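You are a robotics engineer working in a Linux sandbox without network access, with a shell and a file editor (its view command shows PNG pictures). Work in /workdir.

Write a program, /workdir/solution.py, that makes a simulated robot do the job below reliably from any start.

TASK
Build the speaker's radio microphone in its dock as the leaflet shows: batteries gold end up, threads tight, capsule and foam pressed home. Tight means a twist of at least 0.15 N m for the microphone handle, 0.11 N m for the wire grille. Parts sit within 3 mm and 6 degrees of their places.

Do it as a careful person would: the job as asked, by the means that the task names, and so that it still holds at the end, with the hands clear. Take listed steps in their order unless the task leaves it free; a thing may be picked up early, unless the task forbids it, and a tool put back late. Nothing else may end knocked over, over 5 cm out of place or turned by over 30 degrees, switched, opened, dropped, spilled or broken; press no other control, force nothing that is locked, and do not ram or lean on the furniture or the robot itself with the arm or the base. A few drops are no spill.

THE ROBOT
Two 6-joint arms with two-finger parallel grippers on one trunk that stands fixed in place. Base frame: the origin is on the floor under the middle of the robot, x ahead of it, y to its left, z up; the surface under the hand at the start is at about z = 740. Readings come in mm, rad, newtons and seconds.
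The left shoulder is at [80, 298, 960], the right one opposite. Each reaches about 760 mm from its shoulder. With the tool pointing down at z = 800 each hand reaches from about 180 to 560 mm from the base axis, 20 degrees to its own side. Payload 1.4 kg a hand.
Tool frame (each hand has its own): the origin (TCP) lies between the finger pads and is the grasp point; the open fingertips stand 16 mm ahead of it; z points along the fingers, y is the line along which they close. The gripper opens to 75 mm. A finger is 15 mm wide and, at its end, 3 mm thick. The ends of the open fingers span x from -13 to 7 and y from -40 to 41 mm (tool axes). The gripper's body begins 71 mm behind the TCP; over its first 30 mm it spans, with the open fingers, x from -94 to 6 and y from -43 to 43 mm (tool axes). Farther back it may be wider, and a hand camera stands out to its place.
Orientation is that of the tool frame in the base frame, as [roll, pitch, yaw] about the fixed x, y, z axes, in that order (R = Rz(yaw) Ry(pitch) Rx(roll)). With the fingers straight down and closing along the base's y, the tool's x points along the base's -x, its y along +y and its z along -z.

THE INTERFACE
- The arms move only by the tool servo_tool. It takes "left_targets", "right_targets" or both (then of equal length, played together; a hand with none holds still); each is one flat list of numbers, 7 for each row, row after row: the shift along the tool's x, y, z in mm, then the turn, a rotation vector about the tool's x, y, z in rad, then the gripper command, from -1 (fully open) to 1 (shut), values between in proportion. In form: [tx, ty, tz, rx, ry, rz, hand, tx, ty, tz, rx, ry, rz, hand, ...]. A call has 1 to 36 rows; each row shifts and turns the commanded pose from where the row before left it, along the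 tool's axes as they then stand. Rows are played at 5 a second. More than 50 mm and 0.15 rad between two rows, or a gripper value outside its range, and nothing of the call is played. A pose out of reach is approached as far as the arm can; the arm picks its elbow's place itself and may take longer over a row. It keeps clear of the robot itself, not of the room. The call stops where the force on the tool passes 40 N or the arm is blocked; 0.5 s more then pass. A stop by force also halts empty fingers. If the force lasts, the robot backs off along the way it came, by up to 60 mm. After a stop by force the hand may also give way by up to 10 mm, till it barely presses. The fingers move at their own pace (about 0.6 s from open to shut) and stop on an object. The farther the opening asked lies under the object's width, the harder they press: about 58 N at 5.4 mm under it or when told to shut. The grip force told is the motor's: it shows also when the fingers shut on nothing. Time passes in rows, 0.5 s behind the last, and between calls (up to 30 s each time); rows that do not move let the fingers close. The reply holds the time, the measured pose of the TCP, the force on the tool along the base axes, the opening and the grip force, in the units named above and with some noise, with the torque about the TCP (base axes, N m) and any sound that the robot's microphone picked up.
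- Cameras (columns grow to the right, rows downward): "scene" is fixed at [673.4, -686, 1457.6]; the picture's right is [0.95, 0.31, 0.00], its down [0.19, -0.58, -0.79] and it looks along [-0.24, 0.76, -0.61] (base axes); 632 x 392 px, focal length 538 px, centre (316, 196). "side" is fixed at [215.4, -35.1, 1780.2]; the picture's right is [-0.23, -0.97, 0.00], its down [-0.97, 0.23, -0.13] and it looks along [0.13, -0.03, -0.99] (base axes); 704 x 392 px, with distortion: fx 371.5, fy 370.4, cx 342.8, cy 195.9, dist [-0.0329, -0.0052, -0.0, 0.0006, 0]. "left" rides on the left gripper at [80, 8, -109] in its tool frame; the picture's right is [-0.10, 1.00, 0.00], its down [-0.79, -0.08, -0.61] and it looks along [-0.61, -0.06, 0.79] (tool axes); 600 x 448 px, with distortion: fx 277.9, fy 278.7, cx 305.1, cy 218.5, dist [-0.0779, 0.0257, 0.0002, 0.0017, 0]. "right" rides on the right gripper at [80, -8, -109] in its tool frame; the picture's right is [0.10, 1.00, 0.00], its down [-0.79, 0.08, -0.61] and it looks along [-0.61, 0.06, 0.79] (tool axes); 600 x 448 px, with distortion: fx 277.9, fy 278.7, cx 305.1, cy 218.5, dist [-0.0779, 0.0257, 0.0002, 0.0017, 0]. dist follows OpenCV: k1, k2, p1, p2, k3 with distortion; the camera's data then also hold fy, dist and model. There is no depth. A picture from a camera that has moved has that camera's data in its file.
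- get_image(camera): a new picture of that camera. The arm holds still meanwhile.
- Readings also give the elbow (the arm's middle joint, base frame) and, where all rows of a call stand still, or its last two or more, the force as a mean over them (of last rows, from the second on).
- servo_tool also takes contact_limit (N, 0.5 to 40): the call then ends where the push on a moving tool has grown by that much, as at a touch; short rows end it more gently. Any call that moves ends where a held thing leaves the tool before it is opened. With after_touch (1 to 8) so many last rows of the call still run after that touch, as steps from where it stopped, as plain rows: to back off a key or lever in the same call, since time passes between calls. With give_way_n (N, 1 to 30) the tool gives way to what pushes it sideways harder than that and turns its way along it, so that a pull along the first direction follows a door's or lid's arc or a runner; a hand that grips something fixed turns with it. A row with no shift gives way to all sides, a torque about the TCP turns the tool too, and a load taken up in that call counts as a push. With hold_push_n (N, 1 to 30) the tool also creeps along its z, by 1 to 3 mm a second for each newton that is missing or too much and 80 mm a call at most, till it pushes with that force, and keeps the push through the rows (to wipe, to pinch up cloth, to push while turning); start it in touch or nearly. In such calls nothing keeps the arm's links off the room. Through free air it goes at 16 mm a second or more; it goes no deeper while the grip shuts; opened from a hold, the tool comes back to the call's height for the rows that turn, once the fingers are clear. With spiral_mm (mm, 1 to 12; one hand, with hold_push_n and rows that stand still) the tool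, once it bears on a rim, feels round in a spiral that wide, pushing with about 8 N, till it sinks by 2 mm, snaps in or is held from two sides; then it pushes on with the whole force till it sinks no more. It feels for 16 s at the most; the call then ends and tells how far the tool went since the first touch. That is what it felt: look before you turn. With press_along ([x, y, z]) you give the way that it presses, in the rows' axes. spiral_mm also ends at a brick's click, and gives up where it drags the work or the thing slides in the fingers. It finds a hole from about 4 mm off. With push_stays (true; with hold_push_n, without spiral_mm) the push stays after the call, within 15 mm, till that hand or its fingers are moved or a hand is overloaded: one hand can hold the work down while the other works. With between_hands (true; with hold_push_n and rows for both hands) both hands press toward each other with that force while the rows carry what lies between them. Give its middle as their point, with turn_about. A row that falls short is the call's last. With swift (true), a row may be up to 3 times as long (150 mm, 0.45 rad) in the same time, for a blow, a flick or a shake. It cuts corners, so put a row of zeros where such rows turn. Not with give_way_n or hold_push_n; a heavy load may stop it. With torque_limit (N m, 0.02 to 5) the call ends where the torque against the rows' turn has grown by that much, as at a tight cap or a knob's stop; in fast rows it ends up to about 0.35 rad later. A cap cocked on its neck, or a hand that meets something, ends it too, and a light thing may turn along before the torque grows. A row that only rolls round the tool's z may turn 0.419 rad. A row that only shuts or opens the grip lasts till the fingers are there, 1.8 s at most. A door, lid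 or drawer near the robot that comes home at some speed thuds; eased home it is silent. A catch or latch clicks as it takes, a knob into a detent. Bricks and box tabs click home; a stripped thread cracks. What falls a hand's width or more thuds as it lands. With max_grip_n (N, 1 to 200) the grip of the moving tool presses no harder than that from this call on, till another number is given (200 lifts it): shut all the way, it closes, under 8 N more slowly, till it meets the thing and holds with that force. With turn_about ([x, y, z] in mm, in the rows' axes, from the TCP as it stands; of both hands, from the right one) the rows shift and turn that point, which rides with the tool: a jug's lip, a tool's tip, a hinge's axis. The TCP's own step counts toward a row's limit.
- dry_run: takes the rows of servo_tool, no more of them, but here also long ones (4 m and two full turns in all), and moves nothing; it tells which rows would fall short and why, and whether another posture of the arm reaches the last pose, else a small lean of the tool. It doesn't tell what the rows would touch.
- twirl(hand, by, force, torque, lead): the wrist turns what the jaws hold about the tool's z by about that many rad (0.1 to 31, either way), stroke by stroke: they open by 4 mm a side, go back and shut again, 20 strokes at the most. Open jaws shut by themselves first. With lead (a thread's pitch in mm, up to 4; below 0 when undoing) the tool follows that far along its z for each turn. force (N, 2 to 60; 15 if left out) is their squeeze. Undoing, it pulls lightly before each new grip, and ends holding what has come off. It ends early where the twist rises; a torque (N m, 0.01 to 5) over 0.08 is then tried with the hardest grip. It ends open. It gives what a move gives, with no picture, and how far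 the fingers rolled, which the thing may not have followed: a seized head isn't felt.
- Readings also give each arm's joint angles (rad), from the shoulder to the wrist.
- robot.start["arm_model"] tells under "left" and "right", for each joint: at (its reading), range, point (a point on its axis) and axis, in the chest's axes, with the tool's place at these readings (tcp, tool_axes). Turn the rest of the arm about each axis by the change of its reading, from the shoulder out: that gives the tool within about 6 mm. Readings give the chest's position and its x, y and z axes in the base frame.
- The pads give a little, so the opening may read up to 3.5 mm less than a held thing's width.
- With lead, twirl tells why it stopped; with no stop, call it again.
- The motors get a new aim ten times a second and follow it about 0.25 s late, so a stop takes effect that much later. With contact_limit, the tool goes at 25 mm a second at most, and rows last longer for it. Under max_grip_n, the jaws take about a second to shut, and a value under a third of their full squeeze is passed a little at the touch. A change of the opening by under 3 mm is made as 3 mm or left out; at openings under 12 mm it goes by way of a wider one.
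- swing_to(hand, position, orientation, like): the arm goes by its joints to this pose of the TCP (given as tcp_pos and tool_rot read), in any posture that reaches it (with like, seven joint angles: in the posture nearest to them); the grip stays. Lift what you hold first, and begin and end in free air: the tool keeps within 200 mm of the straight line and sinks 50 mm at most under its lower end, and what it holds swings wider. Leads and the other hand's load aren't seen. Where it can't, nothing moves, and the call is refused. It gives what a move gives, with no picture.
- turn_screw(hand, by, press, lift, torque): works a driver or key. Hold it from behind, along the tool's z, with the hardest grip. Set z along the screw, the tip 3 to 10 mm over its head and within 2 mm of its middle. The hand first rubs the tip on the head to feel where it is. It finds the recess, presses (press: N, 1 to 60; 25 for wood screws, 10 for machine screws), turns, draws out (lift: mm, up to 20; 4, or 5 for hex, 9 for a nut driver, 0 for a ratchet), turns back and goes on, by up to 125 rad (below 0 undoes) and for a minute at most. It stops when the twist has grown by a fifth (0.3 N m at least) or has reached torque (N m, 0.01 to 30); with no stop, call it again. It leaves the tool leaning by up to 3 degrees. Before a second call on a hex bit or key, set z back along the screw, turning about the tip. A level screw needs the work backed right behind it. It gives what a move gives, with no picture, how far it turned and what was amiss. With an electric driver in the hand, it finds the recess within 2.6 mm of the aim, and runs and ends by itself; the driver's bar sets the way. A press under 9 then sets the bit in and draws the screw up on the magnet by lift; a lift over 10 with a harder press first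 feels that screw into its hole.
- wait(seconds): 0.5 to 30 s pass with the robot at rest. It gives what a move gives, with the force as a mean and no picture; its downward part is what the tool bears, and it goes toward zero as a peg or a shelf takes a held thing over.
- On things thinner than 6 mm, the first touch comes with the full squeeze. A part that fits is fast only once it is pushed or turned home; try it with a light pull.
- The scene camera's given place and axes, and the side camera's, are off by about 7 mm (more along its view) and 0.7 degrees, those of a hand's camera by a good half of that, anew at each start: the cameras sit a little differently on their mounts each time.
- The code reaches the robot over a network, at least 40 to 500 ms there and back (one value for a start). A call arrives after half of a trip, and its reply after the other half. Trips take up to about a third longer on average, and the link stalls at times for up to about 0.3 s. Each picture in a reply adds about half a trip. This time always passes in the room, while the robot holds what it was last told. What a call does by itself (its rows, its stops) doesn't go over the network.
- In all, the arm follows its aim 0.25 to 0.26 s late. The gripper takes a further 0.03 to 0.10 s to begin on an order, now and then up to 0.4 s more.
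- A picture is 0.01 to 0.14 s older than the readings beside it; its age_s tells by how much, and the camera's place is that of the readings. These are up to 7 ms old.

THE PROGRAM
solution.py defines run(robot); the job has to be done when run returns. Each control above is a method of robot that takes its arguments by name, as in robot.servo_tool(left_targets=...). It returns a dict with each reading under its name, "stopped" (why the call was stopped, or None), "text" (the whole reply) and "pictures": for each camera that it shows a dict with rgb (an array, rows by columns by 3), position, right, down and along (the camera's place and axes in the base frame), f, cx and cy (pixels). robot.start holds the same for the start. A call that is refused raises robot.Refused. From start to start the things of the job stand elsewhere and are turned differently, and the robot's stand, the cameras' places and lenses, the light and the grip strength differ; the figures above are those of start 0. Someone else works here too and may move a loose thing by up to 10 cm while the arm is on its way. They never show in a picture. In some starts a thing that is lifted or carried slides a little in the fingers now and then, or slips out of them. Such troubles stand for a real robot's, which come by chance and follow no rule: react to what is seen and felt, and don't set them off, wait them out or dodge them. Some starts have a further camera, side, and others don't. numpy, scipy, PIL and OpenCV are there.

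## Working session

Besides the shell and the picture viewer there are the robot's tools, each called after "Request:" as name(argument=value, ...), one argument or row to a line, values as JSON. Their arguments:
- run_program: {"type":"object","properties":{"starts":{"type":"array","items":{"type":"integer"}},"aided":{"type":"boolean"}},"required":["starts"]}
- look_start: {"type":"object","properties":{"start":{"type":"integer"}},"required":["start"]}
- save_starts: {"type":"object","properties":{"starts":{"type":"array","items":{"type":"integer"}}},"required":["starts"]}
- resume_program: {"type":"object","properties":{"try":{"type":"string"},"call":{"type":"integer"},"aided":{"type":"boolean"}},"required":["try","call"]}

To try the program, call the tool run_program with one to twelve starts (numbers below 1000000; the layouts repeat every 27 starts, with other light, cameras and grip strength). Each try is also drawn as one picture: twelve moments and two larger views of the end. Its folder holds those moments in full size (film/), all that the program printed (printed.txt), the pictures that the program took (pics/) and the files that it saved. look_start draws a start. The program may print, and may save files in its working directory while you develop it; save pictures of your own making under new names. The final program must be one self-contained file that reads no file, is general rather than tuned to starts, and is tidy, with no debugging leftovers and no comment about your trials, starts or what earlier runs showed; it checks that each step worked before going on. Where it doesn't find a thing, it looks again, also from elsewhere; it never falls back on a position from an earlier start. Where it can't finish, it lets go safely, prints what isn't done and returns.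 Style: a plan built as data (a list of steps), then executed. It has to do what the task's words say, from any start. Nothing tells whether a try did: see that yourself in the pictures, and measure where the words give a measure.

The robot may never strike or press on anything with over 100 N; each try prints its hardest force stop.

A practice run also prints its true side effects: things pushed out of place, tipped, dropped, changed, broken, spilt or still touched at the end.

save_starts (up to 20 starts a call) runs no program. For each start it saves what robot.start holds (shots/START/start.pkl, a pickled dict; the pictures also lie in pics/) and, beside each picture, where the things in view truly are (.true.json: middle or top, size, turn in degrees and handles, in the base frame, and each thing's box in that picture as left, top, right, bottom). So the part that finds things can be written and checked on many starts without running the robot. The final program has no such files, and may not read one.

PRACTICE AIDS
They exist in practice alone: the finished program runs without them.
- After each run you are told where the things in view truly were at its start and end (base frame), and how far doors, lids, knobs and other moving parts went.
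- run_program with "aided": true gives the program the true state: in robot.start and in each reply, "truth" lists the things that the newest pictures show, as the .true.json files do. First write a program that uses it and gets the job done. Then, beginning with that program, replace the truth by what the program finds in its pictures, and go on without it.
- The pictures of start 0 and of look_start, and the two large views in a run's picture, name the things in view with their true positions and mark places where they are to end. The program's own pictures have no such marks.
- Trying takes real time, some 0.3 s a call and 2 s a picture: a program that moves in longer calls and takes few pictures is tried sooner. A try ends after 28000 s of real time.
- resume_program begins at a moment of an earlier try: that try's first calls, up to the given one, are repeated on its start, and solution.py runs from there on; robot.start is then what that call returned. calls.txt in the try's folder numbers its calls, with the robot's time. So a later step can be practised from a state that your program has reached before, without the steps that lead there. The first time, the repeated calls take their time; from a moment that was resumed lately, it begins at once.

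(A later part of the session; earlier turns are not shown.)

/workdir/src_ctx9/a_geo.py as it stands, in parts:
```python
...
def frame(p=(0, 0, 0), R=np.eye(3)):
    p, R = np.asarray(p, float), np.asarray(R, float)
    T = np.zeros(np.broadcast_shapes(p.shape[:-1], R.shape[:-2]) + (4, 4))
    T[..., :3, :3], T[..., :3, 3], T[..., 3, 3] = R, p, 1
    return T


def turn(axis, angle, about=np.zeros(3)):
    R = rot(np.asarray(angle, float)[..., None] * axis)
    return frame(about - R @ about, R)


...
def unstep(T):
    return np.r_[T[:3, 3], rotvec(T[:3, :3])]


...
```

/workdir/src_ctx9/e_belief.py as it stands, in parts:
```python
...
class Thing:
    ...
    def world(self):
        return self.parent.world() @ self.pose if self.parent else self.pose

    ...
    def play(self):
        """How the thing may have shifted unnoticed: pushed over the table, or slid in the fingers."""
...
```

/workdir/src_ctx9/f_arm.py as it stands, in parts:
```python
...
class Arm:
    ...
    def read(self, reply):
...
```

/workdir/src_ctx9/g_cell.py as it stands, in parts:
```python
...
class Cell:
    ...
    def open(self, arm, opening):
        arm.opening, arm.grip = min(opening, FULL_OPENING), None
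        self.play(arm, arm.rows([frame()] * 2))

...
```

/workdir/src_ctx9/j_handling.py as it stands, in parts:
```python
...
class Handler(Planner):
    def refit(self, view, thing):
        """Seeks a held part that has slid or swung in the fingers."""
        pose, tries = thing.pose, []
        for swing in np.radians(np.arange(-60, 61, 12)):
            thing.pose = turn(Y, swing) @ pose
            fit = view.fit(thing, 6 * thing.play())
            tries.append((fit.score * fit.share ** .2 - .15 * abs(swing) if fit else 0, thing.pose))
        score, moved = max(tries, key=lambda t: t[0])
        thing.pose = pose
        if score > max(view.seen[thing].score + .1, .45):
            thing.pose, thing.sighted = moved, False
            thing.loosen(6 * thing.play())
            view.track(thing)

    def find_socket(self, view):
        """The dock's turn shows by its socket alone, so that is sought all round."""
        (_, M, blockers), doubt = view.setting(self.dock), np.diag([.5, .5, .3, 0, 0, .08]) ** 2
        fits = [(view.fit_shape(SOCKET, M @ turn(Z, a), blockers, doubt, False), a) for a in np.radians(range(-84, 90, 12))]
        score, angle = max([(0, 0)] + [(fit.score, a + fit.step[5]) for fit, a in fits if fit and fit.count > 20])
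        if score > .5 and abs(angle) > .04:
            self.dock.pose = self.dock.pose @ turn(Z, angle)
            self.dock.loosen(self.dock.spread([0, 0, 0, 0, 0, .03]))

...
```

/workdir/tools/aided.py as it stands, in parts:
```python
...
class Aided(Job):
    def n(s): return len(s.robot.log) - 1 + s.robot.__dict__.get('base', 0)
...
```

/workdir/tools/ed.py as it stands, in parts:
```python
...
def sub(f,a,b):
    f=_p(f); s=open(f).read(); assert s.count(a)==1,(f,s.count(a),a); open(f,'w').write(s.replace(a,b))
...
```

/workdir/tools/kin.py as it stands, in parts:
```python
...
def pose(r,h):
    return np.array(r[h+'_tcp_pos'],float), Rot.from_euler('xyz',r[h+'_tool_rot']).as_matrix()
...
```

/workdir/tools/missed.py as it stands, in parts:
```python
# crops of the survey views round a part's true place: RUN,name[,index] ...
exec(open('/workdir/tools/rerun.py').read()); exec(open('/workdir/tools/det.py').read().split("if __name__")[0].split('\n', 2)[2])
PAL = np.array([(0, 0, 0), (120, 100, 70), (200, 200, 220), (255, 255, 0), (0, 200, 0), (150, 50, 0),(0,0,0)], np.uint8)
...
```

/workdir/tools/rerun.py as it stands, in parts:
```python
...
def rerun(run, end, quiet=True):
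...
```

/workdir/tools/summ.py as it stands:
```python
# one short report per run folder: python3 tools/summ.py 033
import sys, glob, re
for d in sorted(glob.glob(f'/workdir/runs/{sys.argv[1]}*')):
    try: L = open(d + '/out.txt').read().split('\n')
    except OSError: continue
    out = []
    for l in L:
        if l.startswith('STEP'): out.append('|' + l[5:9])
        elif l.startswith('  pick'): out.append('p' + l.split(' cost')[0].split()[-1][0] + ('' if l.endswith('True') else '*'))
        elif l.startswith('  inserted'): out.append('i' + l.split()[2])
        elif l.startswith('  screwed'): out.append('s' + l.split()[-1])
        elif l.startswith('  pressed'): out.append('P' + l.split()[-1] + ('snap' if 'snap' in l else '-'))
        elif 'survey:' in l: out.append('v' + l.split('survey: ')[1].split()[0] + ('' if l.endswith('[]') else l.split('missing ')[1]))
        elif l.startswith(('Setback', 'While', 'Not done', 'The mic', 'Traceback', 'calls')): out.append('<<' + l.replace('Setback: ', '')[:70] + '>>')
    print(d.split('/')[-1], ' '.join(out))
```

```bash
cd /workdir && python3 - <<'E'
exec(open('tools/ed.py').read())
sub('j_handling', '''        pose, tries = thing.pose, []
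        for swing in np.radians(np.arange(-60, 61, 12)):
            thing.pose = turn(Y, swing) @ pose
            fit = view.fit(thing, 6 * thing.play())
            tries.append((fit.score * fit.share ** .2 - .15 * abs(swing) if fit else 0, thing.pose))
''', '''        pose, tries, down = thing.pose, [], -thing.parent.world()[2, :3] * [1, 0, 1]
        for slide in (0, 16, 32):
            for swing in np.radians(np.arange(-60, 61, 12)):
                thing.pose = turn(Y, swing) @ frame(slide * down) @ pose
                fit = view.fit(thing, 6 * thing.play())
                oddity = .15 * abs(swing) + slide / 400
                tries.append((fit.score * fit.share ** .2 - oddity if fit else 0, thing.pose))
''')
E
cat > /tmp/b12.py <<'E'
exec(open('/workdir/tools/rerun.py').read())
import inspect
src = open('/workdir/src/j_handling.py').read()
a = src.index('    def refit'); b = src.index('    def find_socket')
ns = dict(mic.__dict__); exec('class H:\n' + src[a:b], ns)
def refit(s, view, thing):
    t0 = time.process_time(); p = thing.pose.copy(); ns['H'].refit(s, view, thing)
    print(s.n(), 'refit', thing.name, unstep(inv(p) @ thing.pose), view.seen[thing].score, time.process_time() - t0, file=sys.__stdout__)
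Handler.refit = refit
c = rerun('045_start29', 63)
E
SRC=src_run045 timeout 550 python3 /tmp/b12.py 2>&1 | tail; tail -5 /tmp/rerun.txt
```

```text
59 refit barrel [  1.4   0.5 -34.3   0.   -0.    0. ] 0.7795855282412635 0.691515396
  pick barrel left cost 1.2 opening 56 direct True
  [51] l w56.6 barrel:0.77/220/1.0 est [569.1 270.5 778.4] t0.1 y156 | [578.0, 260.0, 778.0] t0 y-24.0 z[740.0, 817.0]
  [54] l w56.6 barrel:0.81/277/1.0 est [569.1 270.5 778.4] t0.1 y156 | [578.0, 260.0, 778.0] t0 y-24.0 z[740.0, 817.0]
  [59] l w31.9 barrel:0.78/200/0.9 est [567.3 269.5 792.7] t2.9 y157 | [576.0, 259.0, 793.0] t3 y-24.0 z[754.0, 833.0]
DIVERGED at 60 servo_tool wait
```

```bash
cd /workdir && echo "exec(open('/workdir/tools/aided.py').read())" > solution.py; rm -rf src_run048; cp -r src src_run048; df -h . | tail -1; du -sh runs
```

```text
/dev/vda        252G   12G   70G  15% /
9.1G	runs
```

Request:
run_program(
  starts=[19,11,30,33,34,37],
  aided=true,
)

```text
start 19: the program ran to its end; ended at 804 s after 453 calls; force stops 0; side effects: none; picture: runs/048_start19/film.png
truly, at the start (base frame, mm): microphone dock middle [529.0, -2.0, 755.0], turned -2.0 degrees; battery barrel middle [380.0, -10.0, 778.0], turned 95.0 degrees; slim battery middle [505.0, 248.0, 765.0], turned -31.0 degrees; slim battery middle [628.0, 52.0, 765.0], turned 107.0 degrees; six-sided ring middle [319.0, 235.0, 744.0], turned 111.0 degrees; channel ring middle [562.0, -253.0, 744.0], turned 9.0 degrees; microphone handle middle [529.0, 120.0, 760.0], turned -114.0 degrees; microphone capsule middle [436.0, -14.0, 751.0], turned -121.0 degrees; wire grille middle [645.0, -41.0, 766.0], turned 80.0 degrees; foam windscreen middle [320.0, -134.0, 763.0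], turned 68.0 degrees; folded blue t-shirt middle [389.0, -487.0, 769.0], turned -89.0 degrees; folded blue t-shirt middle [385.0, -485.0, 749.0], turned -91.0 degrees; cell holder middle [398.0, 163.0, 753.0], turned -90.0 degrees; pizza box inner wall middle [426.0, 418.0, 741.0], turned to 0.0 degrees (shut 90.0, open 0.0); pizza box wall top middle [426.0, 446.0, 741.0], turned to -0.0 degrees (shut 90.0, open 0.0); pizza box left front ear middle [315.0, 474.0, 741.0], turned to -0.0 degrees (shut 90.0, open 0.0)
truly, at the end (base frame, mm): microphone dock middle [385.0, 326.0, 755.0], turned -95.0 degrees; battery barrel middle [385.0, 326.0, 788.0], turned 84.0 degrees; slim battery middle [384.0, 318.0, 813.0], turned 35.0 degrees; slim battery middle [387.0, 333.0, 813.0], turned -132.0 degrees; six-sided ring middle [385.0, 326.0, 897.0], turned -125.0 degrees; channel ring middle [386.0, 326.0, 906.0], turned 100.0 degrees; microphone handle middle [385.0, 326.0, 867.0], turned -130.0 degrees; microphone capsule middle [385.0, 325.0, 927.0], turned -106.0 degrees; wire grille middle [385.0, 325.0, 937.0], turned -165.0 degrees; foam windscreen middle [385.0, 325.0, 948.0], turned 141.0 degrees; folded blue t-shirt middle [389.0, -487.0, 769.0], turned -89.0 degrees; pizza box left front ear middle [315.0, 474.0, 741.0], turned to -0.0 degrees (shut 90.0, open 0.0); folded blue t-shirt middle [385.0, -485.0, 749.0], turned -91.0 degrees; pizza box left side middle [315.0, 591.0, 741.0], turned to 0.0 degrees (shut 90.0, open 0.0); pizza box front wall middle [426.0, 474.0, 741.0], turned to -0.0 degrees (shut 90.0, open 0.0); pizza box wall top middle [426.0, 446.0, 741.0], turned to -0.0 degrees (shut 90.0, open 0.0)
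truly, parts that move: pizza box inner wall turns from 90 (shut) to 0 (open) degrees: 0 at the start, 0 to 0 on the way, 0 at the end; pizza box wall top turns from 90 (shut) to 0 (open) degrees: -0 at the start, -0 to -0 on the way, -0 at the end; pizza box left front ear turns from 90 (shut) to 0 (open) degrees: -0 at the start, -0 to -0 on the way, -0 at the end; pizza box front wall turns from 90 (shut) to 0 (open) degrees: -0 at the start, -0 to -0 on the way, -0 at the end; pizza box right front ear turns from 90 (shut) to 0 (open) degrees: -0 at the start, -0 to -0 on the way, -0 at the end; pizza box left side turns from 90 (shut) to 0 (open) degrees: 0 at the start, 0 to 0 on the way, 0 at the end; pizza box left back ear turns from 90 (shut) to 0 (open) degrees: 0 at the start, 0 to 0 on the way, 0 at the end
Setback: the foam is not where it should be.
The microphone is built.

start 11: the program ran to its end; ended at 824 s after 439 calls; force stops 0; side effects: none; picture: runs/048_start11/film.png
truly, at the start (base frame, mm): microphone dock middle [527.0, 61.0, 755.0], turned 102.0 degrees; battery barrel middle [471.0, 237.0, 778.0], turned 107.0 degrees; slim battery middle [313.0, 234.0, 765.0], turned 42.0 degrees; slim battery middle [312.0, 175.0, 765.0], turned -11.0 degrees; six-sided ring middle [492.0, 329.0, 744.0], turned -27.0 degrees; channel ring middle [575.0, -56.0, 744.0], turned -11.0 degrees; microphone handle middle [354.0, 59.0, 760.0], turned -26.0 degrees; microphone capsule middle [638.0, -224.0, 751.0], turned -116.0 degrees; wire grille middle [480.0, -125.0, 766.0], turned 127.0 degrees; foam windscreen middle [615.0, -132.0, 763.0], turned -90.0 degrees; folded blue t-shirt middle [389.0, -437.0, 769.0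], turned -89.0 degrees; folded blue t-shirt middle [385.0, -435.0, 749.0], turned -91.0 degrees; cell holder middle [398.0, 213.0, 753.0], turned -90.0 degrees; pizza box inner wall middle [426.0, 468.0, 741.0], turned to 0.0 degrees (shut 90.0, open 0.0); pizza box wall top middle [426.0, 496.0, 741.0], turned to -0.0 degrees (shut 90.0, open 0.0); pizza box left front ear middle [315.0, 524.0, 741.0], turned to -0.0 degrees (shut 90.0, open 0.0)
truly, at the end (base frame, mm): microphone dock middle [321.0, -189.0, 755.0], turned -154.0 degrees; battery barrel middle [321.0, -190.0, 788.0], turned 25.0 degrees; slim battery middle [314.0, -193.0, 813.0], turned 27.0 degrees; slim battery middle [328.0, -187.0, 813.0], turned 58.0 degrees; six-sided ring middle [321.0, -190.0, 897.0], turned -83.0 degrees; channel ring middle [321.0, -190.0, 906.0], turned 1.0 degrees; microphone handle middle [321.0, -190.0, 867.0], turned -91.0 degrees; microphone capsule middle [321.0, -190.0, 927.0], turned 124.0 degrees; wire grille middle [321.0, -190.0, 937.0], turned -145.0 degrees; foam windscreen middle [321.0, -190.0, 948.0], turned -63.0 degrees; pizza box left front ear middle [315.0, 524.0, 741.0], turned to -0.0 degrees (shut 90.0, open 0.0); folded blue t-shirt middle [389.0, -437.0, 769.0], turned -89.0 degrees; folded blue t-shirt middle [385.0, -435.0, 749.0], turned -91.0 degrees; pizza box left side middle [315.0, 641.0, 741.0], turned to 0.0 degrees (shut 90.0, open 0.0); pizza box inner wall middle [426.0, 468.0, 741.0], turned to 0.0 degrees (shut 90.0, open 0.0); pizza box wall top middle [426.0, 496.0, 741.0], turned to -0.0 degrees (shut 90.0, open 0.0)
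truly, parts that move: pizza box inner wall turns from 90 (shut) to 0 (open) degrees: 0 at the start, 0 to 0 on the way, 0 at the end; pizza box wall top turns from 90 (shut) to 0 (open) degrees: -0 at the start, -0 to -0 on the way, -0 at the end; pizza box left front ear turns from 90 (shut) to 0 (open) degrees: -0 at the start, -0 to -0 on the way, -0 at the end; pizza box front wall turns from 90 (shut) to 0 (open) degrees: -0 at the start, -0 to -0 on the way, -0 at the end; pizza box left side turns from 90 (shut) to 0 (open) degrees: 0 at the start, 0 to 0 on the way, 0 at the end; pizza box right front ear turns from 90 (shut) to 0 (open) degrees: -0 at the start, -0 to -0 on the way, -0 at the end
Setback: the handle is not where it should be.
The microphone is built.

start 30: the program ran to its end; ended at 842 s after 423 calls; force stops 0; side effects: none; picture: runs/048_start30/film.png
truly, at the start (base frame, mm): microphone dock middle [453.0, -104.0, 755.0], turned -95.0 degrees; battery barrel middle [524.0, 99.0, 778.0], turned -72.0 degrees; slim battery middle [306.0, -145.0, 765.0], turned 48.0 degrees; slim battery middle [333.0, 187.0, 765.0], turned 20.0 degrees; six-sided ring middle [552.0, 178.0, 744.0], turned 111.0 degrees; channel ring middle [614.0, 73.0, 744.0], turned -170.0 degrees; microphone handle middle [318.0, -66.0, 760.0], turned 19.0 degrees; microphone capsule middle [510.0, 30.0, 751.0], turned -73.0 degrees; wire grille middle [621.0, -174.0, 766.0], turned -179.0 degrees; foam windscreen middle [495.0, -268.0, 763.0], turned -55.0 degrees; pizza box left front ear middle [315.0, 374.0, 741.0], turned to -0.0 degrees (shut 90.0, open 0.0); pizza box left side middle [315.0, 491.0, 741.0], turned to 0.0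 degrees (shut 90.0, open 0.0); pizza box front wall middle [426.0, 374.0, 741.0], turned to -0.0 degrees (shut 90.0, open 0.0); pizza box middle [426.0, 491.0, 741.0], turned 0.0 degrees; pizza box wall top middle [426.0, 346.0, 741.0], turned to -0.0 degrees (shut 90.0, open 0.0); capsule holder middle [398.0, -222.0, 748.0], turned -90.0 degrees
truly, at the end (base frame, mm): microphone dock middle [413.0, 223.0, 755.0], turned 180.0 degrees; battery barrel middle [413.0, 223.0, 788.0], turned 178.0 degrees; slim battery middle [405.0, 224.0, 813.0], turned -1.0 degrees; slim battery middle [421.0, 222.0, 813.0], turned 79.0 degrees; six-sided ring middle [413.0, 223.0, 897.0], turned 27.0 degrees; channel ring middle [413.0, 223.0, 906.0], turned 171.0 degrees; microphone handle middle [413.0, 223.0, 867.0], turned 130.0 degrees; microphone capsule middle [413.0, 223.0, 927.0], turned 79.0 degrees; wire grille middle [413.0, 223.0, 937.0], turned 72.0 degrees; foam windscreen middle [413.0, 223.0, 948.0], turned 152.0 degrees; pizza box left side middle [315.0, 491.0, 741.0], turned to 0.0 degrees (shut 90.0, open 0.0); folded blue t-shirt middle [389.0, -587.0, 769.0], turned -89.0 degrees; pizza box left front ear middle [315.0, 374.0, 741.0], turned to -0.0 degrees (shut 90.0, open 0.0); pizza box left back ear middle [315.0, 607.0, 741.0], turned to 0.0 degrees (shut 90.0, open 0.0); folded blue t-shirt middle [385.0, -585.0, 749.0], turned -91.0 degrees; pizza box middle [426.0, 491.0, 741.0], turned 0.0 degrees
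truly, parts that move: pizza box left front ear turns from 90 (shut) to 0 (open) degrees: -0 at the start, -0 to -0 on the way, -0 at the end; pizza box left side turns from 90 (shut) to 0 (open) degrees: 0 at the start, 0 to 0 on the way, 0 at the end; pizza box front wall turns from 90 (shut) to 0 (open) degrees: -0 at the start, -0 to -0 on the way, -0 at the end; pizza box wall top turns from 90 (shut) to 0 (open) degrees: -0 at the start, -0 to -0 on the way, -0 at the end; pizza box inner wall turns from 90 (shut) to 0 (open) degrees: 0 at the start, 0 to 0 on the way, 0 at the end; pizza box right front ear turns from 90 (shut) to 0 (open) degrees: -0 at the start, -0 to -0 on the way, -0 at the end; pizza box left back ear turns from 90 (shut) to 0 (open) degrees: 0 at the start, 0 to 0 on the way, 0 at the end
Setback: the six-sided ring was missed.
The microphone is built.

start 33: the program ran to its end; ended at 863 s after 458 calls; force stops 0; side effects: none; picture: runs/048_start33/film.png
truly, at the start (base frame, mm): microphone dock middle [397.0, -2.0, 755.0], turned 151.0 degrees; battery barrel middle [365.0, 113.0, 778.0], turned -23.0 degrees; slim battery middle [693.0, 106.0, 765.0], turned 99.0 degrees; slim battery middle [563.0, 242.0, 765.0], turned -175.0 degrees; six-sided ring middle [540.0, -128.0, 744.0], turned -12.0 degrees; channel ring middle [608.0, -28.0, 744.0], turned -2.0 degrees; microphone handle middle [563.0, 149.0, 760.0], turned 142.0 degrees; microphone capsule middle [363.0, -134.0, 751.0], turned 5.0 degrees; wire grille middle [542.0, 1.0, 766.0], turned 167.0 degrees; foam windscreen middle [385.0, -228.0, 763.0], turned 7.0 degrees; cell holder middle [448.0, 163.0, 753.0], turned -90.0 degrees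; capsule holder middle [448.0, -122.0, 748.0], turned -90.0 degrees; pizza box inner wall middle [476.0, 418.0, 741.0], turned to 0.0 degrees (shut 90.0, open 0.0); pizza box wall top middle [476.0, 446.0, 741.0], turned to -0.0 degrees (shut 90.0, open 0.0); pizza box left front ear middle [365.0, 474.0, 741.0], turned to -0.0 degrees (shut 90.0, open 0.0); pizza box front wall middle [476.0, 474.0, 741.0], turned to -0.0 degrees (shut 90.0, open 0.0)
truly, at the end (base frame, mm): microphone dock middle [385.0, 318.0, 755.0], turned -63.0 degrees; battery barrel middle [384.0, 318.0, 788.0], turned -64.0 degrees; slim battery middle [388.0, 311.0, 813.0], turned 167.0 degrees; slim battery middle [381.0, 325.0, 813.0], turned 103.0 degrees; six-sided ring middle [384.0, 318.0, 897.0], turned -158.0 degrees; channel ring middle [385.0, 318.0, 906.0], turned 15.0 degrees; microphone handle middle [384.0, 318.0, 867.0], turned -122.0 degrees; microphone capsule middle [384.0, 318.0, 927.0], turned 170.0 degrees; wire grille middle [385.0, 318.0, 937.0], turned -23.0 degrees; foam windscreen middle [385.0, 318.0, 948.0], turned 93.0 degrees; pizza box left front ear middle [365.0, 474.0, 741.0], turned to -0.0 degrees (shut 90.0, open 0.0); pizza box left side middle [365.0, 591.0, 741.0], turned to 0.0 degrees (shut 90.0, open 0.0); folded blue t-shirt middle [439.0, -487.0, 769.0], turned -89.0 degrees; folded blue t-shirt middle [435.0, -485.0, 749.0], turned -91.0 degrees; pizza box left back ear middle [365.0, 707.0, 741.0], turned to 0.0 degrees (shut 90.0, open 0.0); pizza box front wall middle [476.0, 474.0, 741.0], turned to -0.0 degrees (shut 90.0, open 0.0)
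truly, parts that move: pizza box inner wall turns from 90 (shut) to 0 (open) degrees: 0 at the start, 0 to 0 on the way, 0 at the end; pizza box wall top turns from 90 (shut) to 0 (open) degrees: -0 at the start, -0 to -0 on the way, -0 at the end; pizza box left front ear turns from 90 (shut) to 0 (open) degrees: -0 at the start, -0 to -0 on the way, -0 at the end; pizza box front wall turns from 90 (shut) to 0 (open) degrees: -0 at the start, -0 to -0 on the way, -0 at the end; pizza box right front ear turns from 90 (shut) to 0 (open) degrees: -0 at the start, -0 to -0 on the way, -0 at the end; pizza box left side turns from 90 (shut) to 0 (open) degrees: 0 at the start, 0 to 0 on the way, 0 at the end; pizza box left back ear turns from 90 (shut) to 0 (open) degrees: 0 at the start, 0 to 0 on the way, 0 at the end
The microphone is built.

start 34: the program ran to its end; ended at 937 s after 504 calls; force stops 0; side effects: none; picture: runs/048_start34/film.png
truly, at the start (base frame, mm): microphone dock middle [401.0, -74.0, 755.0], turned -92.0 degrees; battery barrel middle [449.0, 33.0, 778.0], turned -130.0 degrees; slim battery middle [486.0, -16.0, 765.0], turned 171.0 degrees; slim battery middle [513.0, -109.0, 765.0], turned 180.0 degrees; six-sided ring middle [266.0, 21.0, 744.0], turned 37.0 degrees; channel ring middle [580.0, -123.0, 744.0], turned -76.0 degrees; microphone handle middle [512.0, 143.0, 760.0], turned 10.0 degrees; microphone capsule middle [250.0, -95.0, 751.0], turned -87.0 degrees; wire grille middle [274.0, -296.0, 766.0], turned 137.0 degrees; foam windscreen middle [484.0, -220.0, 763.0], turned 45.0 degrees; cell holder middle [348.0, 113.0, 753.0], turned -90.0 degrees; capsule holder middle [348.0, -172.0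, 748.0], turned -90.0 degrees; pizza box inner wall middle [376.0, 368.0, 741.0], turned to 0.0 degrees (shut 90.0, open 0.0); pizza box wall top middle [376.0, 396.0, 741.0], turned to -0.0 degrees (shut 90.0, open 0.0); pizza box left front ear middle [265.0, 424.0, 741.0], turned to -0.0 degrees (shut 90.0, open 0.0); pizza box front wall middle [376.0, 424.0, 741.0], turned to -0.0 degrees (shut 90.0, open 0.0)
truly, at the end (base frame, mm): microphone dock middle [395.0, -286.0, 755.0], turned -106.0 degrees; battery barrel middle [395.0, -286.0, 788.0], turned 73.0 degrees; slim battery middle [398.0, -278.0, 813.0], turned -117.0 degrees; slim battery middle [392.0, -293.0, 813.0], turned -58.0 degrees; six-sided ring middle [395.0, -286.0, 897.0], turned -33.0 degrees; channel ring middle [395.0, -286.0, 906.0], turned 144.0 degrees; microphone handle middle [395.0, -286.0, 867.0], turned -137.0 degrees; microphone capsule middle [395.0, -286.0, 927.0], turned 174.0 degrees; wire grille middle [395.0, -286.0, 937.0], turned 43.0 degrees; foam windscreen middle [395.0, -286.0, 948.0], turned 42.0 degrees; folded blue t-shirt middle [339.0, -537.0, 769.0], turned -89.0 degrees; folded blue t-shirt middle [335.0, -535.0, 749.0], turned -91.0 degrees; pizza box left side middle [265.0, 541.0, 741.0], turned to 0.0 degrees (shut 90.0, open 0.0); pizza box left front ear middle [265.0, 424.0, 741.0], turned to -0.0 degrees (shut 90.0, open 0.0); pizza box front wall middle [376.0, 424.0, 741.0], turned to -0.0 degrees (shut 90.0, open 0.0); pizza box middle [376.0, 541.0, 741.0], turned 0.0 degrees
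truly, parts that move: pizza box inner wall turns from 90 (shut) to 0 (open) degrees: 0 at the start, 0 to 0 on the way, 0 at the end; pizza box wall top turns from 90 (shut) to 0 (open) degrees: -0 at the start, -0 to -0 on the way, -0 at the end; pizza box left front ear turns from 90 (shut) to 0 (open) degrees: -0 at the start, -0 to -0 on the way, -0 at the end; pizza box front wall turns from 90 (shut) to 0 (open) degrees: -0 at the start, -0 to -0 on the way, -0 at the end; pizza box right front ear turns from 90 (shut) to 0 (open) degrees: -0 at the start, -0 to -0 on the way, -0 at the end; pizza box left side turns from 90 (shut) to 0 (open) degrees: 0 at the start, 0 to 0 on the way, 0 at the end; pizza box left back ear turns from 90 (shut) to 0 (open) degrees: 0 at the start, 0 to 0 on the way, 0 at the end
Setback: the part does not go in.
Setback: the right arm was stopped: stopped in row 6 (right hand): the held thing left the tool; the commanded pose is now the measured one.
Setback: the right arm was stopped: stopped in row 13 (right hand): the held thing left the tool; the commanded pose is now the measured one.
The microphone is built.

start 37: the program ran to its end; ended at 745 s after 430 calls; force stops 0; side effects: none; picture: runs/048_start37/film.png
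truly, at the start (base frame, mm): microphone dock middle [425.0, 305.0, 755.0], turned 173.0 degrees; battery barrel middle [205.0, 133.0, 778.0], turned 121.0 degrees; slim battery middle [350.0, 70.0, 765.0], turned -169.0 degrees; slim battery middle [248.0, -79.0, 765.0], turned 34.0 degrees; six-sided ring middle [449.0, 149.0, 744.0], turned 70.0 degrees; channel ring middle [339.0, 22.0, 744.0], turned -4.0 degrees; microphone handle middle [410.0, -97.0, 760.0], turned 178.0 degrees; microphone capsule middle [232.0, -34.0, 751.0], turned 65.0 degrees; wire grille middle [461.0, -20.0, 766.0], turned -146.0 degrees; foam windscreen middle [271.0, -176.0, 763.0], turned 86.0 degrees; cell holder middle [298.0, 213.0, 753.0], turned -90.0 degrees; capsule holder middle [298.0, -72.0, 748.0], turned -90.0 degrees; pizza box inner wall middle [326.0, 468.0, 741.0], turned to 0.0 degrees (shut 90.0, open 0.0); pizza box wall top middle [326.0, 496.0, 741.0], turned to -0.0 degrees (shut 90.0, open 0.0); pizza box front wall middle [326.0, 524.0, 741.0], turned to -0.0 degrees (shut 90.0, open 0.0); pizza box left front ear middle [215.0, 524.0, 741.0], turned to -0.0 degrees (shut 90.0, open 0.0)
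truly, at the end (base frame, mm): microphone dock middle [425.0, 305.0, 755.0], turned 172.0 degrees; battery barrel middle [425.0, 305.0, 787.0], turned 171.0 degrees; slim battery middle [433.0, 303.0, 813.0], turned -106.0 degrees; slim battery middle [417.0, 307.0, 813.0], turned 111.0 degrees; six-sided ring middle [425.0, 305.0, 897.0], turned 96.0 degrees; channel ring middle [425.0, 305.0, 906.0], turned -85.0 degrees; microphone handle middle [425.0, 305.0, 867.0], turned -130.0 degrees; microphone capsule middle [425.0, 305.0, 927.0], turned -159.0 degrees; wire grille middle [425.0, 305.0, 937.0], turned -20.0 degrees; foam windscreen middle [425.0, 305.0, 948.0], turned -81.0 degrees; folded blue t-shirt middle [289.0, -437.0, 769.0], turned -89.0 degrees; folded blue t-shirt middle [285.0, -435.0, 749.0], turned -91.0 degrees; pizza box left front ear middle [215.0, 524.0, 741.0], turned to -0.0 degrees (shut 90.0, open 0.0); pizza box wall top middle [326.0, 496.0, 741.0], turned to -0.0 degrees (shut 90.0, open 0.0); pizza box inner wall middle [326.0, 468.0, 741.0], turned to 0.0 degrees (shut 90.0, open 0.0); pizza box front wall middle [326.0, 524.0, 741.0], turned to -0.0 degrees (shut 90.0, open 0.0)
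truly, parts that move: pizza box inner wall turns from 90 (shut) to 0 (open) degrees: 0 at the start, 0 to 0 on the way, 0 at the end; pizza box wall top turns from 90 (shut) to 0 (open) degrees: -0 at the start, -0 to -0 on the way, -0 at the end; pizza box front wall turns from 90 (shut) to 0 (open) degrees: -0 at the start, -0 to -0 on the way, -0 at the end; pizza box left front ear turns from 90 (shut) to 0 (open) degrees: -0 at the start, -0 to -0 on the way, -0 at the end; pizza box right front ear turns from 90 (shut) to 0 (open) degrees: -0 at the start, -0 to -0 on the way, -0 at the end; pizza box left side turns from 90 (shut) to 0 (open) degrees: 0 at the start, 0 to 0 on the way, 0 at the end
Setback: a fingertip reaches too far into the ring.
Setback: the capsule cannot be put there as it is held.
The microphone is built.
```

```bash
cd /workdir; python3 tools/summ.py 048; for s in 34 37; do echo == $s; grep -v checkpoint runs/048_start$s/out.txt | cut -c1-170 | grep -B9 -A8 Setback; done
```

```text
048_start11 v14 |dock pl |barr pl i7 |batt pl i6 |batt pr i8 |hand pr <<the handle is not where it should be.>> v3 |hand pr i8 s13.0 |six- pl* pr i12 iT11 |chan pr i8 |caps pr* pr i4 P20snap |gril pr i7 s12.6 |foam pr i12 P17snap <<The microphone is built.>> <<calls 440 cpu 131>>
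048_start19 v14 |dock pl |barr pl i9 |batt pl i7 |batt pl* pl i5 |hand pl i5 s13.0 |six- pl i4 |chan pr* pl i5 |caps pl i8 P23snap |gril pr* pl i9 s12.6 |foam pl <<the foam is not where it should be.>> v3 |foam pl i13 P14snap <<The microphone is built.>> <<calls 454 cpu 129>>
048_start30 v14 |dock pl |barr pl i6 |batt pl i5 |batt pl i6 |hand pl i7 s12.8 |six- pl <<the six-sided ring was missed.>> v3 |six- pl i3 |chan pl i5 |caps pl i4 P27snap |gril pr* pl i8 s12.7 |foam pr* pl i23 P15snap <<The microphone is built.>> <<calls 424 cpu 123>>
048_start33 v14 |dock pl |barr pl i6 |batt pl* pl i6 |batt pl i9 |hand pl* pl i8 s13.0 |six- pr* pl i31 |chan pr* pl i5 |caps pl i6 P17snap |gril pl i7 s12.7 |foam pl i11 P15snap <<The microphone is built.>> <<calls 459 cpu 129>>
048_start34 v14 |dock pr |barr pr i6 |batt pr i6 |batt pr i29 <<the part does not go in.>> v6 |batt pr i8 |hand pr <<the right arm was stopped: stopped in row 6 (right hand): the held thi>> v3 |hand pl* pr i6 s12.9 |six- pr <<the right arm was stopped: stopped in row 13 (right hand): the held th>> v3 |six- pr i8 |chan pr i9 |caps pr i6 P17snap |gril pr i9 s12.7 |foam pr i17 P16snap <<The microphone is built.>> <<calls 505 cpu 131>>
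048_start37 v14 |dock |barr pl i8 |batt pl i8 |batt pl i7 |hand pr i13 s12.7 |six- pl <<a fingertip reaches too far into the ring.>> v3 |six- pl i6 |chan pl i6 |caps pl <<the capsule cannot be put there as it is held.>> v3 |caps pr i7 P18snap |gril pl i10 s12.8 |foam pl i26 P18- <<The microphone is built.>> <<calls 431 cpu 141>>
== 34
  [101] r w32.9 battery:0.78/111/1.0 est [ 505.6 -108.4  764.8] t0.0 y-0 | [513.0, -109.0, 765.0] t0 y180.0 z[740.0, 790.0]
  [107] r w12.9 battery:0.87/77/0.8 est [ 503.6 -105.9  792.2] t0.4 y-0 | [512.0, -109.0, 788.0] t1 y-176.0 z[763.0, 814.0]
  [109] r w12.9 battery:0.78/76/0.8 dock:0.70/351/0.8 est [ 385.  -294.4  868.4] t0.5 y75 | [395.0, -293.0, 864.0] t1 y-101.0 z[839.0, 889.0]
  insert battery tip [ 0.7 -1.9 39.1] slant 0
  [111] r w12.9 battery:0.76/77/0.8 dock:0.71/362/0.8 est [ 384.9 -294.2  856.3] t0.5 y74 | [395.0, -293.0, 852.0] t1 y-102.0 z[826.0, 877.0]
  [119] r w12.9 battery:0.75/75/0.8 dock:0.70/361/0.8 est [ 383.6 -294.2  856.8] t0.3 y74 | [394.0, -294.0, 852.0] t2 y-102.0 z[826.0, 877.0]
  [126] r w12.9 battery:0.70/75/0.8 dock:0.70/360/0.8 est [ 385.  -294.7  856.8] t0.5 y74 | [396.0, -294.0, 852.0] t3 y-102.0 z[827.0, 878.0]
  [133] r w12.9 battery:0.70/78/0.8 dock:0.69/361/0.8 est [ 384.1 -295.1  855.8] t0.3 y75 | [395.0, -294.0, 851.0] t3 y-101.0 z[826.0, 877.0]
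  inserted after 29 calls at [ 0.4 -0.8 40.4]
Setback: the part does not go in.
  [141] r w12.9 battery:0.88/76/0.8 est [347.6 -38.2 801.7] t3.1 y120 | [357.0, -38.0, 799.0] t3 y-56.0 z[773.0, 825.0]
  [147] r w28.9 battery:0.79/77/1.0 est [343.6 -40.5 765. ] t0.0 y120 | [352.0, -41.0, 765.0] t0 y-56.0 z[740.0, 790.0]
  [147] review at [array([343.6, -40.5, 765. ]), array([ 386.5, -294.5,  760. ])]
  [159] survey: 6 views, missing []
STEP battery
  pick battery right cost 1.0 opening 33 direct True
  [163] r w35.1 battery:0.87/87/1.0 est [344.3 -40.5 765. ] t0.0 y120 | [352.0, -41.0, 765.0] t0 y-56.0 z[740.0, 790.0]
  [166] r w35.1 battery:0.83/108/1.0 est [344.3 -40.5 765. ] t0.1 y120 | [352.0, -41.0, 765.0] t0 y-56.0 z[740.0, 790.0]
--
  [176] r w13.3 battery:0.81/77/0.7 dock:0.68/362/0.8 est [ 384.8 -293.9  856.1] t0.1 y120 | [392.0, -293.0, 856.0] t0 y-57.0 z[831.0, 881.0]
  inserted after 8 calls at [ 0.2  0.2 18.7]
  [183] r w21.5 battery:0.52/42/0.5 est [ 385.8 -293.7  813.3] t0.2 y119 | [393.0, -293.0, 813.0] t0 y-57.0 z[788.0, 839.0]
STEP handle
  pick handle right cost 7.6 opening 58 direct True
  [185] r w58.5 handle:0.66/265/1.0 est [505.5 144.2 759.1] t89.5 y-170 | [512.0, 143.0, 760.0] t89 y10.0 z[739.0, 780.0]
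  [190] r w58.5 handle:0.70/235/1.0 est [505.4 144.  759.1] t89.4 y-170 | [512.0, 143.0, 760.0] t89 y10.0 z[739.0, 780.0]
  [193] r w38.5 handle:0.66/235/1.0 est [505.6 143.9 795.3] t88.9 y155 | [511.0, 144.0, 793.0] t89 y28.0 z[773.0, 814.0]
   [194] stopped: stopped in row 6 (right hand): the held thing left the tool; the commanded pose is now the measured one
Setback: the right arm was stopped: stopped in row 6 (right hand): the held thing left the tool; the commanded pose is now the measured one.
  [196] review at [array([489.4, 146.2, 760. ])]
  [206] survey: 3 views, missing []
STEP handle
  pick handle left cost 11.0 opening 58 direct False
  [208] l w58.1 handle:0.63/263/1.0 est [502.6 203.8 759.2] t89.5 y-163 | [509.0, 203.0, 760.0] t89 y109.0 z[733.0, 787.0]
  [211] l w58.1 handle:0.58/279/1.0 est [502.2 204.1 759.3] t89.3 y-163 | [509.0, 203.0, 760.0] t89 y109.0 z[733.0, 787.0]
  [214] l w38.1 handle:0.57/279/1.0 est [500.3 204.1 808.9] t89.6 y-125 | [507.0, 203.0, 808.0] t90 y108.0 z[782.0, 835.0]
  [217] l w38.1 handle:0.66/277/1.0 est [433.6 -50.  834. ] t0.8 y-120 | [440.0, -51.0, 834.0] t1 y-146.0 z[781.0, 887.0]
--
   stroke 41 turned 12.9 True max twist 0.38
  [283] r w52.2 handle:0.75/214/1.0 est [ 387.5 -286.2  867.4] t0.5 y-91 | [395.0, -286.0, 867.0] t0 y-136.0 z[815.0, 920.0]
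  screwed handle turned 12.9
STEP six-sided ring
  pick six-sided ring right cost 1.0 opening 28 direct True
  [286] r w28.1 six-sid:0.88/202/0.9 est [257.8  21.8 744. ] t0.2 y37 | [266.0, 21.0, 744.0] t0 y37.0 z[740.0, 749.0]
  [290] r w28.1 six-sid:0.85/228/0.8 est [257.8  21.8 744. ] t0.2 y37 | [266.0, 21.0, 744.0] t0 y37.0 z[740.0, 749.0]
  [297] r w6.7 six-sid:0.86/200/0.7 est [257.8  23.1 784.6] t0.7 y36 | [266.0, 22.0, 785.0] t0 y36.0 z[780.0, 790.0]
   [298] stopped: stopped in row 13 (right hand): the held thing left the tool; the commanded pose is now the measured one
Setback: the right arm was stopped: stopped in row 13 (right hand): the held thing left the tool; the commanded pose is now the measured one.
  [300] review at [array([365.7, -93.6, 760. ])]
  [307] survey: 3 views, missing []
STEP six-sided ring
  pick six-sided ring right cost 1.0 opening 28 direct True
  [309] r w47.7 six-sid:0.93/210/0.9 est [361.9 -89.1 744. ] t0.2 y11 | [370.0, -90.0, 744.0] t0 y11.0 z[740.0, 749.0]
  [312] r w30.0 six-sid:0.90/223/0.8 est [361.9 -89.  744. ] t0.2 y11 | [370.0, -90.0, 744.0] t0 y11.0 z[740.0, 749.0]
  [316] r w7.8 six-sid:0.90/202/0.7 est [361.7 -91.8 783.1] t1.3 y9 | [369.0, -93.0, 783.0] t0 y9.0 z[779.0, 788.0]
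  [318] r w7.8 six-sid:0.89/203/0.7 dock:0.75/290/0.7 est [ 391.2 -286.7  944. ] t0.4 y-31 | [398.0, -287.0, 944.0] t1 y-31.0 z[939.0, 949.0]
== 37
   [155] stopped: stopped in row 4 (left hand): the torque grew by the amount asked; the commanded pose is now the measured one
   stroke 42 turned 12.7 True max twist 0.37
  [163] l w52.2 handle:0.78/200/1.0 est [436.4 303.3 867.1] t0.7 y68 | [425.0, 305.0, 867.0] t0 y-120.0 z[815.0, 920.0]
  screwed handle turned 12.7
STEP six-sided ring
  pick six-sided ring left cost 1.0 opening 28 direct True
  [168] l w28.1 six-sid:0.93/210/1.0 est [458.  147.1 744. ] t0.3 y9 | [449.0, 149.0, 744.0] t0 y70.0 z[740.0, 749.0]
  [171] l w28.1 six-sid:0.89/214/0.8 est [457.9 147.2 744. ] t0.3 y9 | [449.0, 149.0, 744.0] t0 y70.0 z[740.0, 749.0]
  [178] l w7.8 six-sid:0.90/173/0.7 est [459.9 147.  786. ] t0.8 y8 | [451.0, 150.0, 787.0] t0 y68.0 z[782.0, 792.0]
Setback: a fingertip reaches too far into the ring.
  [181] l w7.8 six-sid:0.89/173/0.7 est [422.2  81.  783.7] t0.2 y-59 | [414.0, 83.0, 784.0] t0 y1.0 z[780.0, 789.0]
  [188] l w23.7 six-sid:0.90/210/1.0 est [422.   79.5 744. ] t0.1 y-61 | [414.0, 82.0, 744.0] t0 y0.0 z[740.0, 749.0]
  [188] review at [array([422. ,  79.5, 744. ])]
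  [196] survey: 3 views, missing []
STEP six-sided ring
  pick six-sided ring left cost 1.0 opening 28 direct True
  [198] l w35.5 six-sid:0.91/210/1.0 est [421.8  79.4 744. ] t0.1 y-60 | [414.0, 82.0, 744.0] t0 y0.0 z[740.0, 749.0]
  [205] l w29.6 six-sid:0.83/209/0.8 est [421.8  79.5 744. ] t0.2 y-60 | [414.0, 82.0, 744.0] t0 y0.0 z[740.0, 749.0]
--
  [237] l w38.5 channel:0.92/214/0.9 dock:0.76/278/0.7 est [435.3 302.4 942. ] t0.5 y-70 | [425.0, 304.0, 942.0] t2 y-74.0 z[937.0, 948.0]
  insert channel ring tip [4.  1.  1.2] slant 0
  [239] l w38.5 channel:0.91/212/0.9 dock:0.72/284/0.7 est [434.9 302.4 928.4] t0.8 y-70 | [424.0, 305.0, 929.0] t2 y-74.0 z[924.0, 934.0]
  inserted after 6 calls at [-0.5 -1.   0.3]
STEP capsule
  pick capsule left cost 13.9 opening 42 direct True
  [249] l w41.4 capsule:0.67/105/1.0 est [239.2 -34.2 751.5] t90.2 y65 | [232.0, -34.0, 751.0] t90 y65.0 z[740.0, 763.0]
  [252] l w41.4 capsule:0.69/125/1.0 est [239.3 -34.2 751.5] t90.2 y65 | [232.0, -34.0, 751.0] t90 y65.0 z[740.0, 763.0]
  [255] l w21.8 capsule:0.80/100/0.8 est [240.7 -33.3 786.6] t91.7 y64 | [234.0, -33.0, 787.0] t90 y173.0 z[775.0, 799.0]
Setback: the capsule cannot be put there as it is held.
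  [258] l w21.8 capsule:0.90/99/0.8 est [335.6  32.6 793.1] t90.4 y47 | [327.0, 35.0, 794.0] t89 y-138.0 z[780.0, 809.0]
  [265] l w38.9 capsule:0.81/105/1.0 est [339.6  31.7 751.2] t90.0 y45 | [332.0, 33.0, 751.0] t90 y-134.0 z[738.0, 765.0]
  [265] review at [array([339.6,  31.7, 751.2])]
  [271] survey: 3 views, missing []
STEP capsule
  pick capsule right cost 7.8 opening 42 direct True
  [274] r w42.2 capsule:0.66/117/1.0 est [339.5  31.5 751.1] t90.1 y45 | [332.0, 33.0, 751.0] t90 y-134.0 z[738.0, 765.0]
  [278] r w42.2 capsule:0.62/143/1.0 est [339.5  31.6 751.1] t90.3 y46 | [332.0, 33.0, 751.0] t90 y-134.0 z[738.0, 765.0]
```

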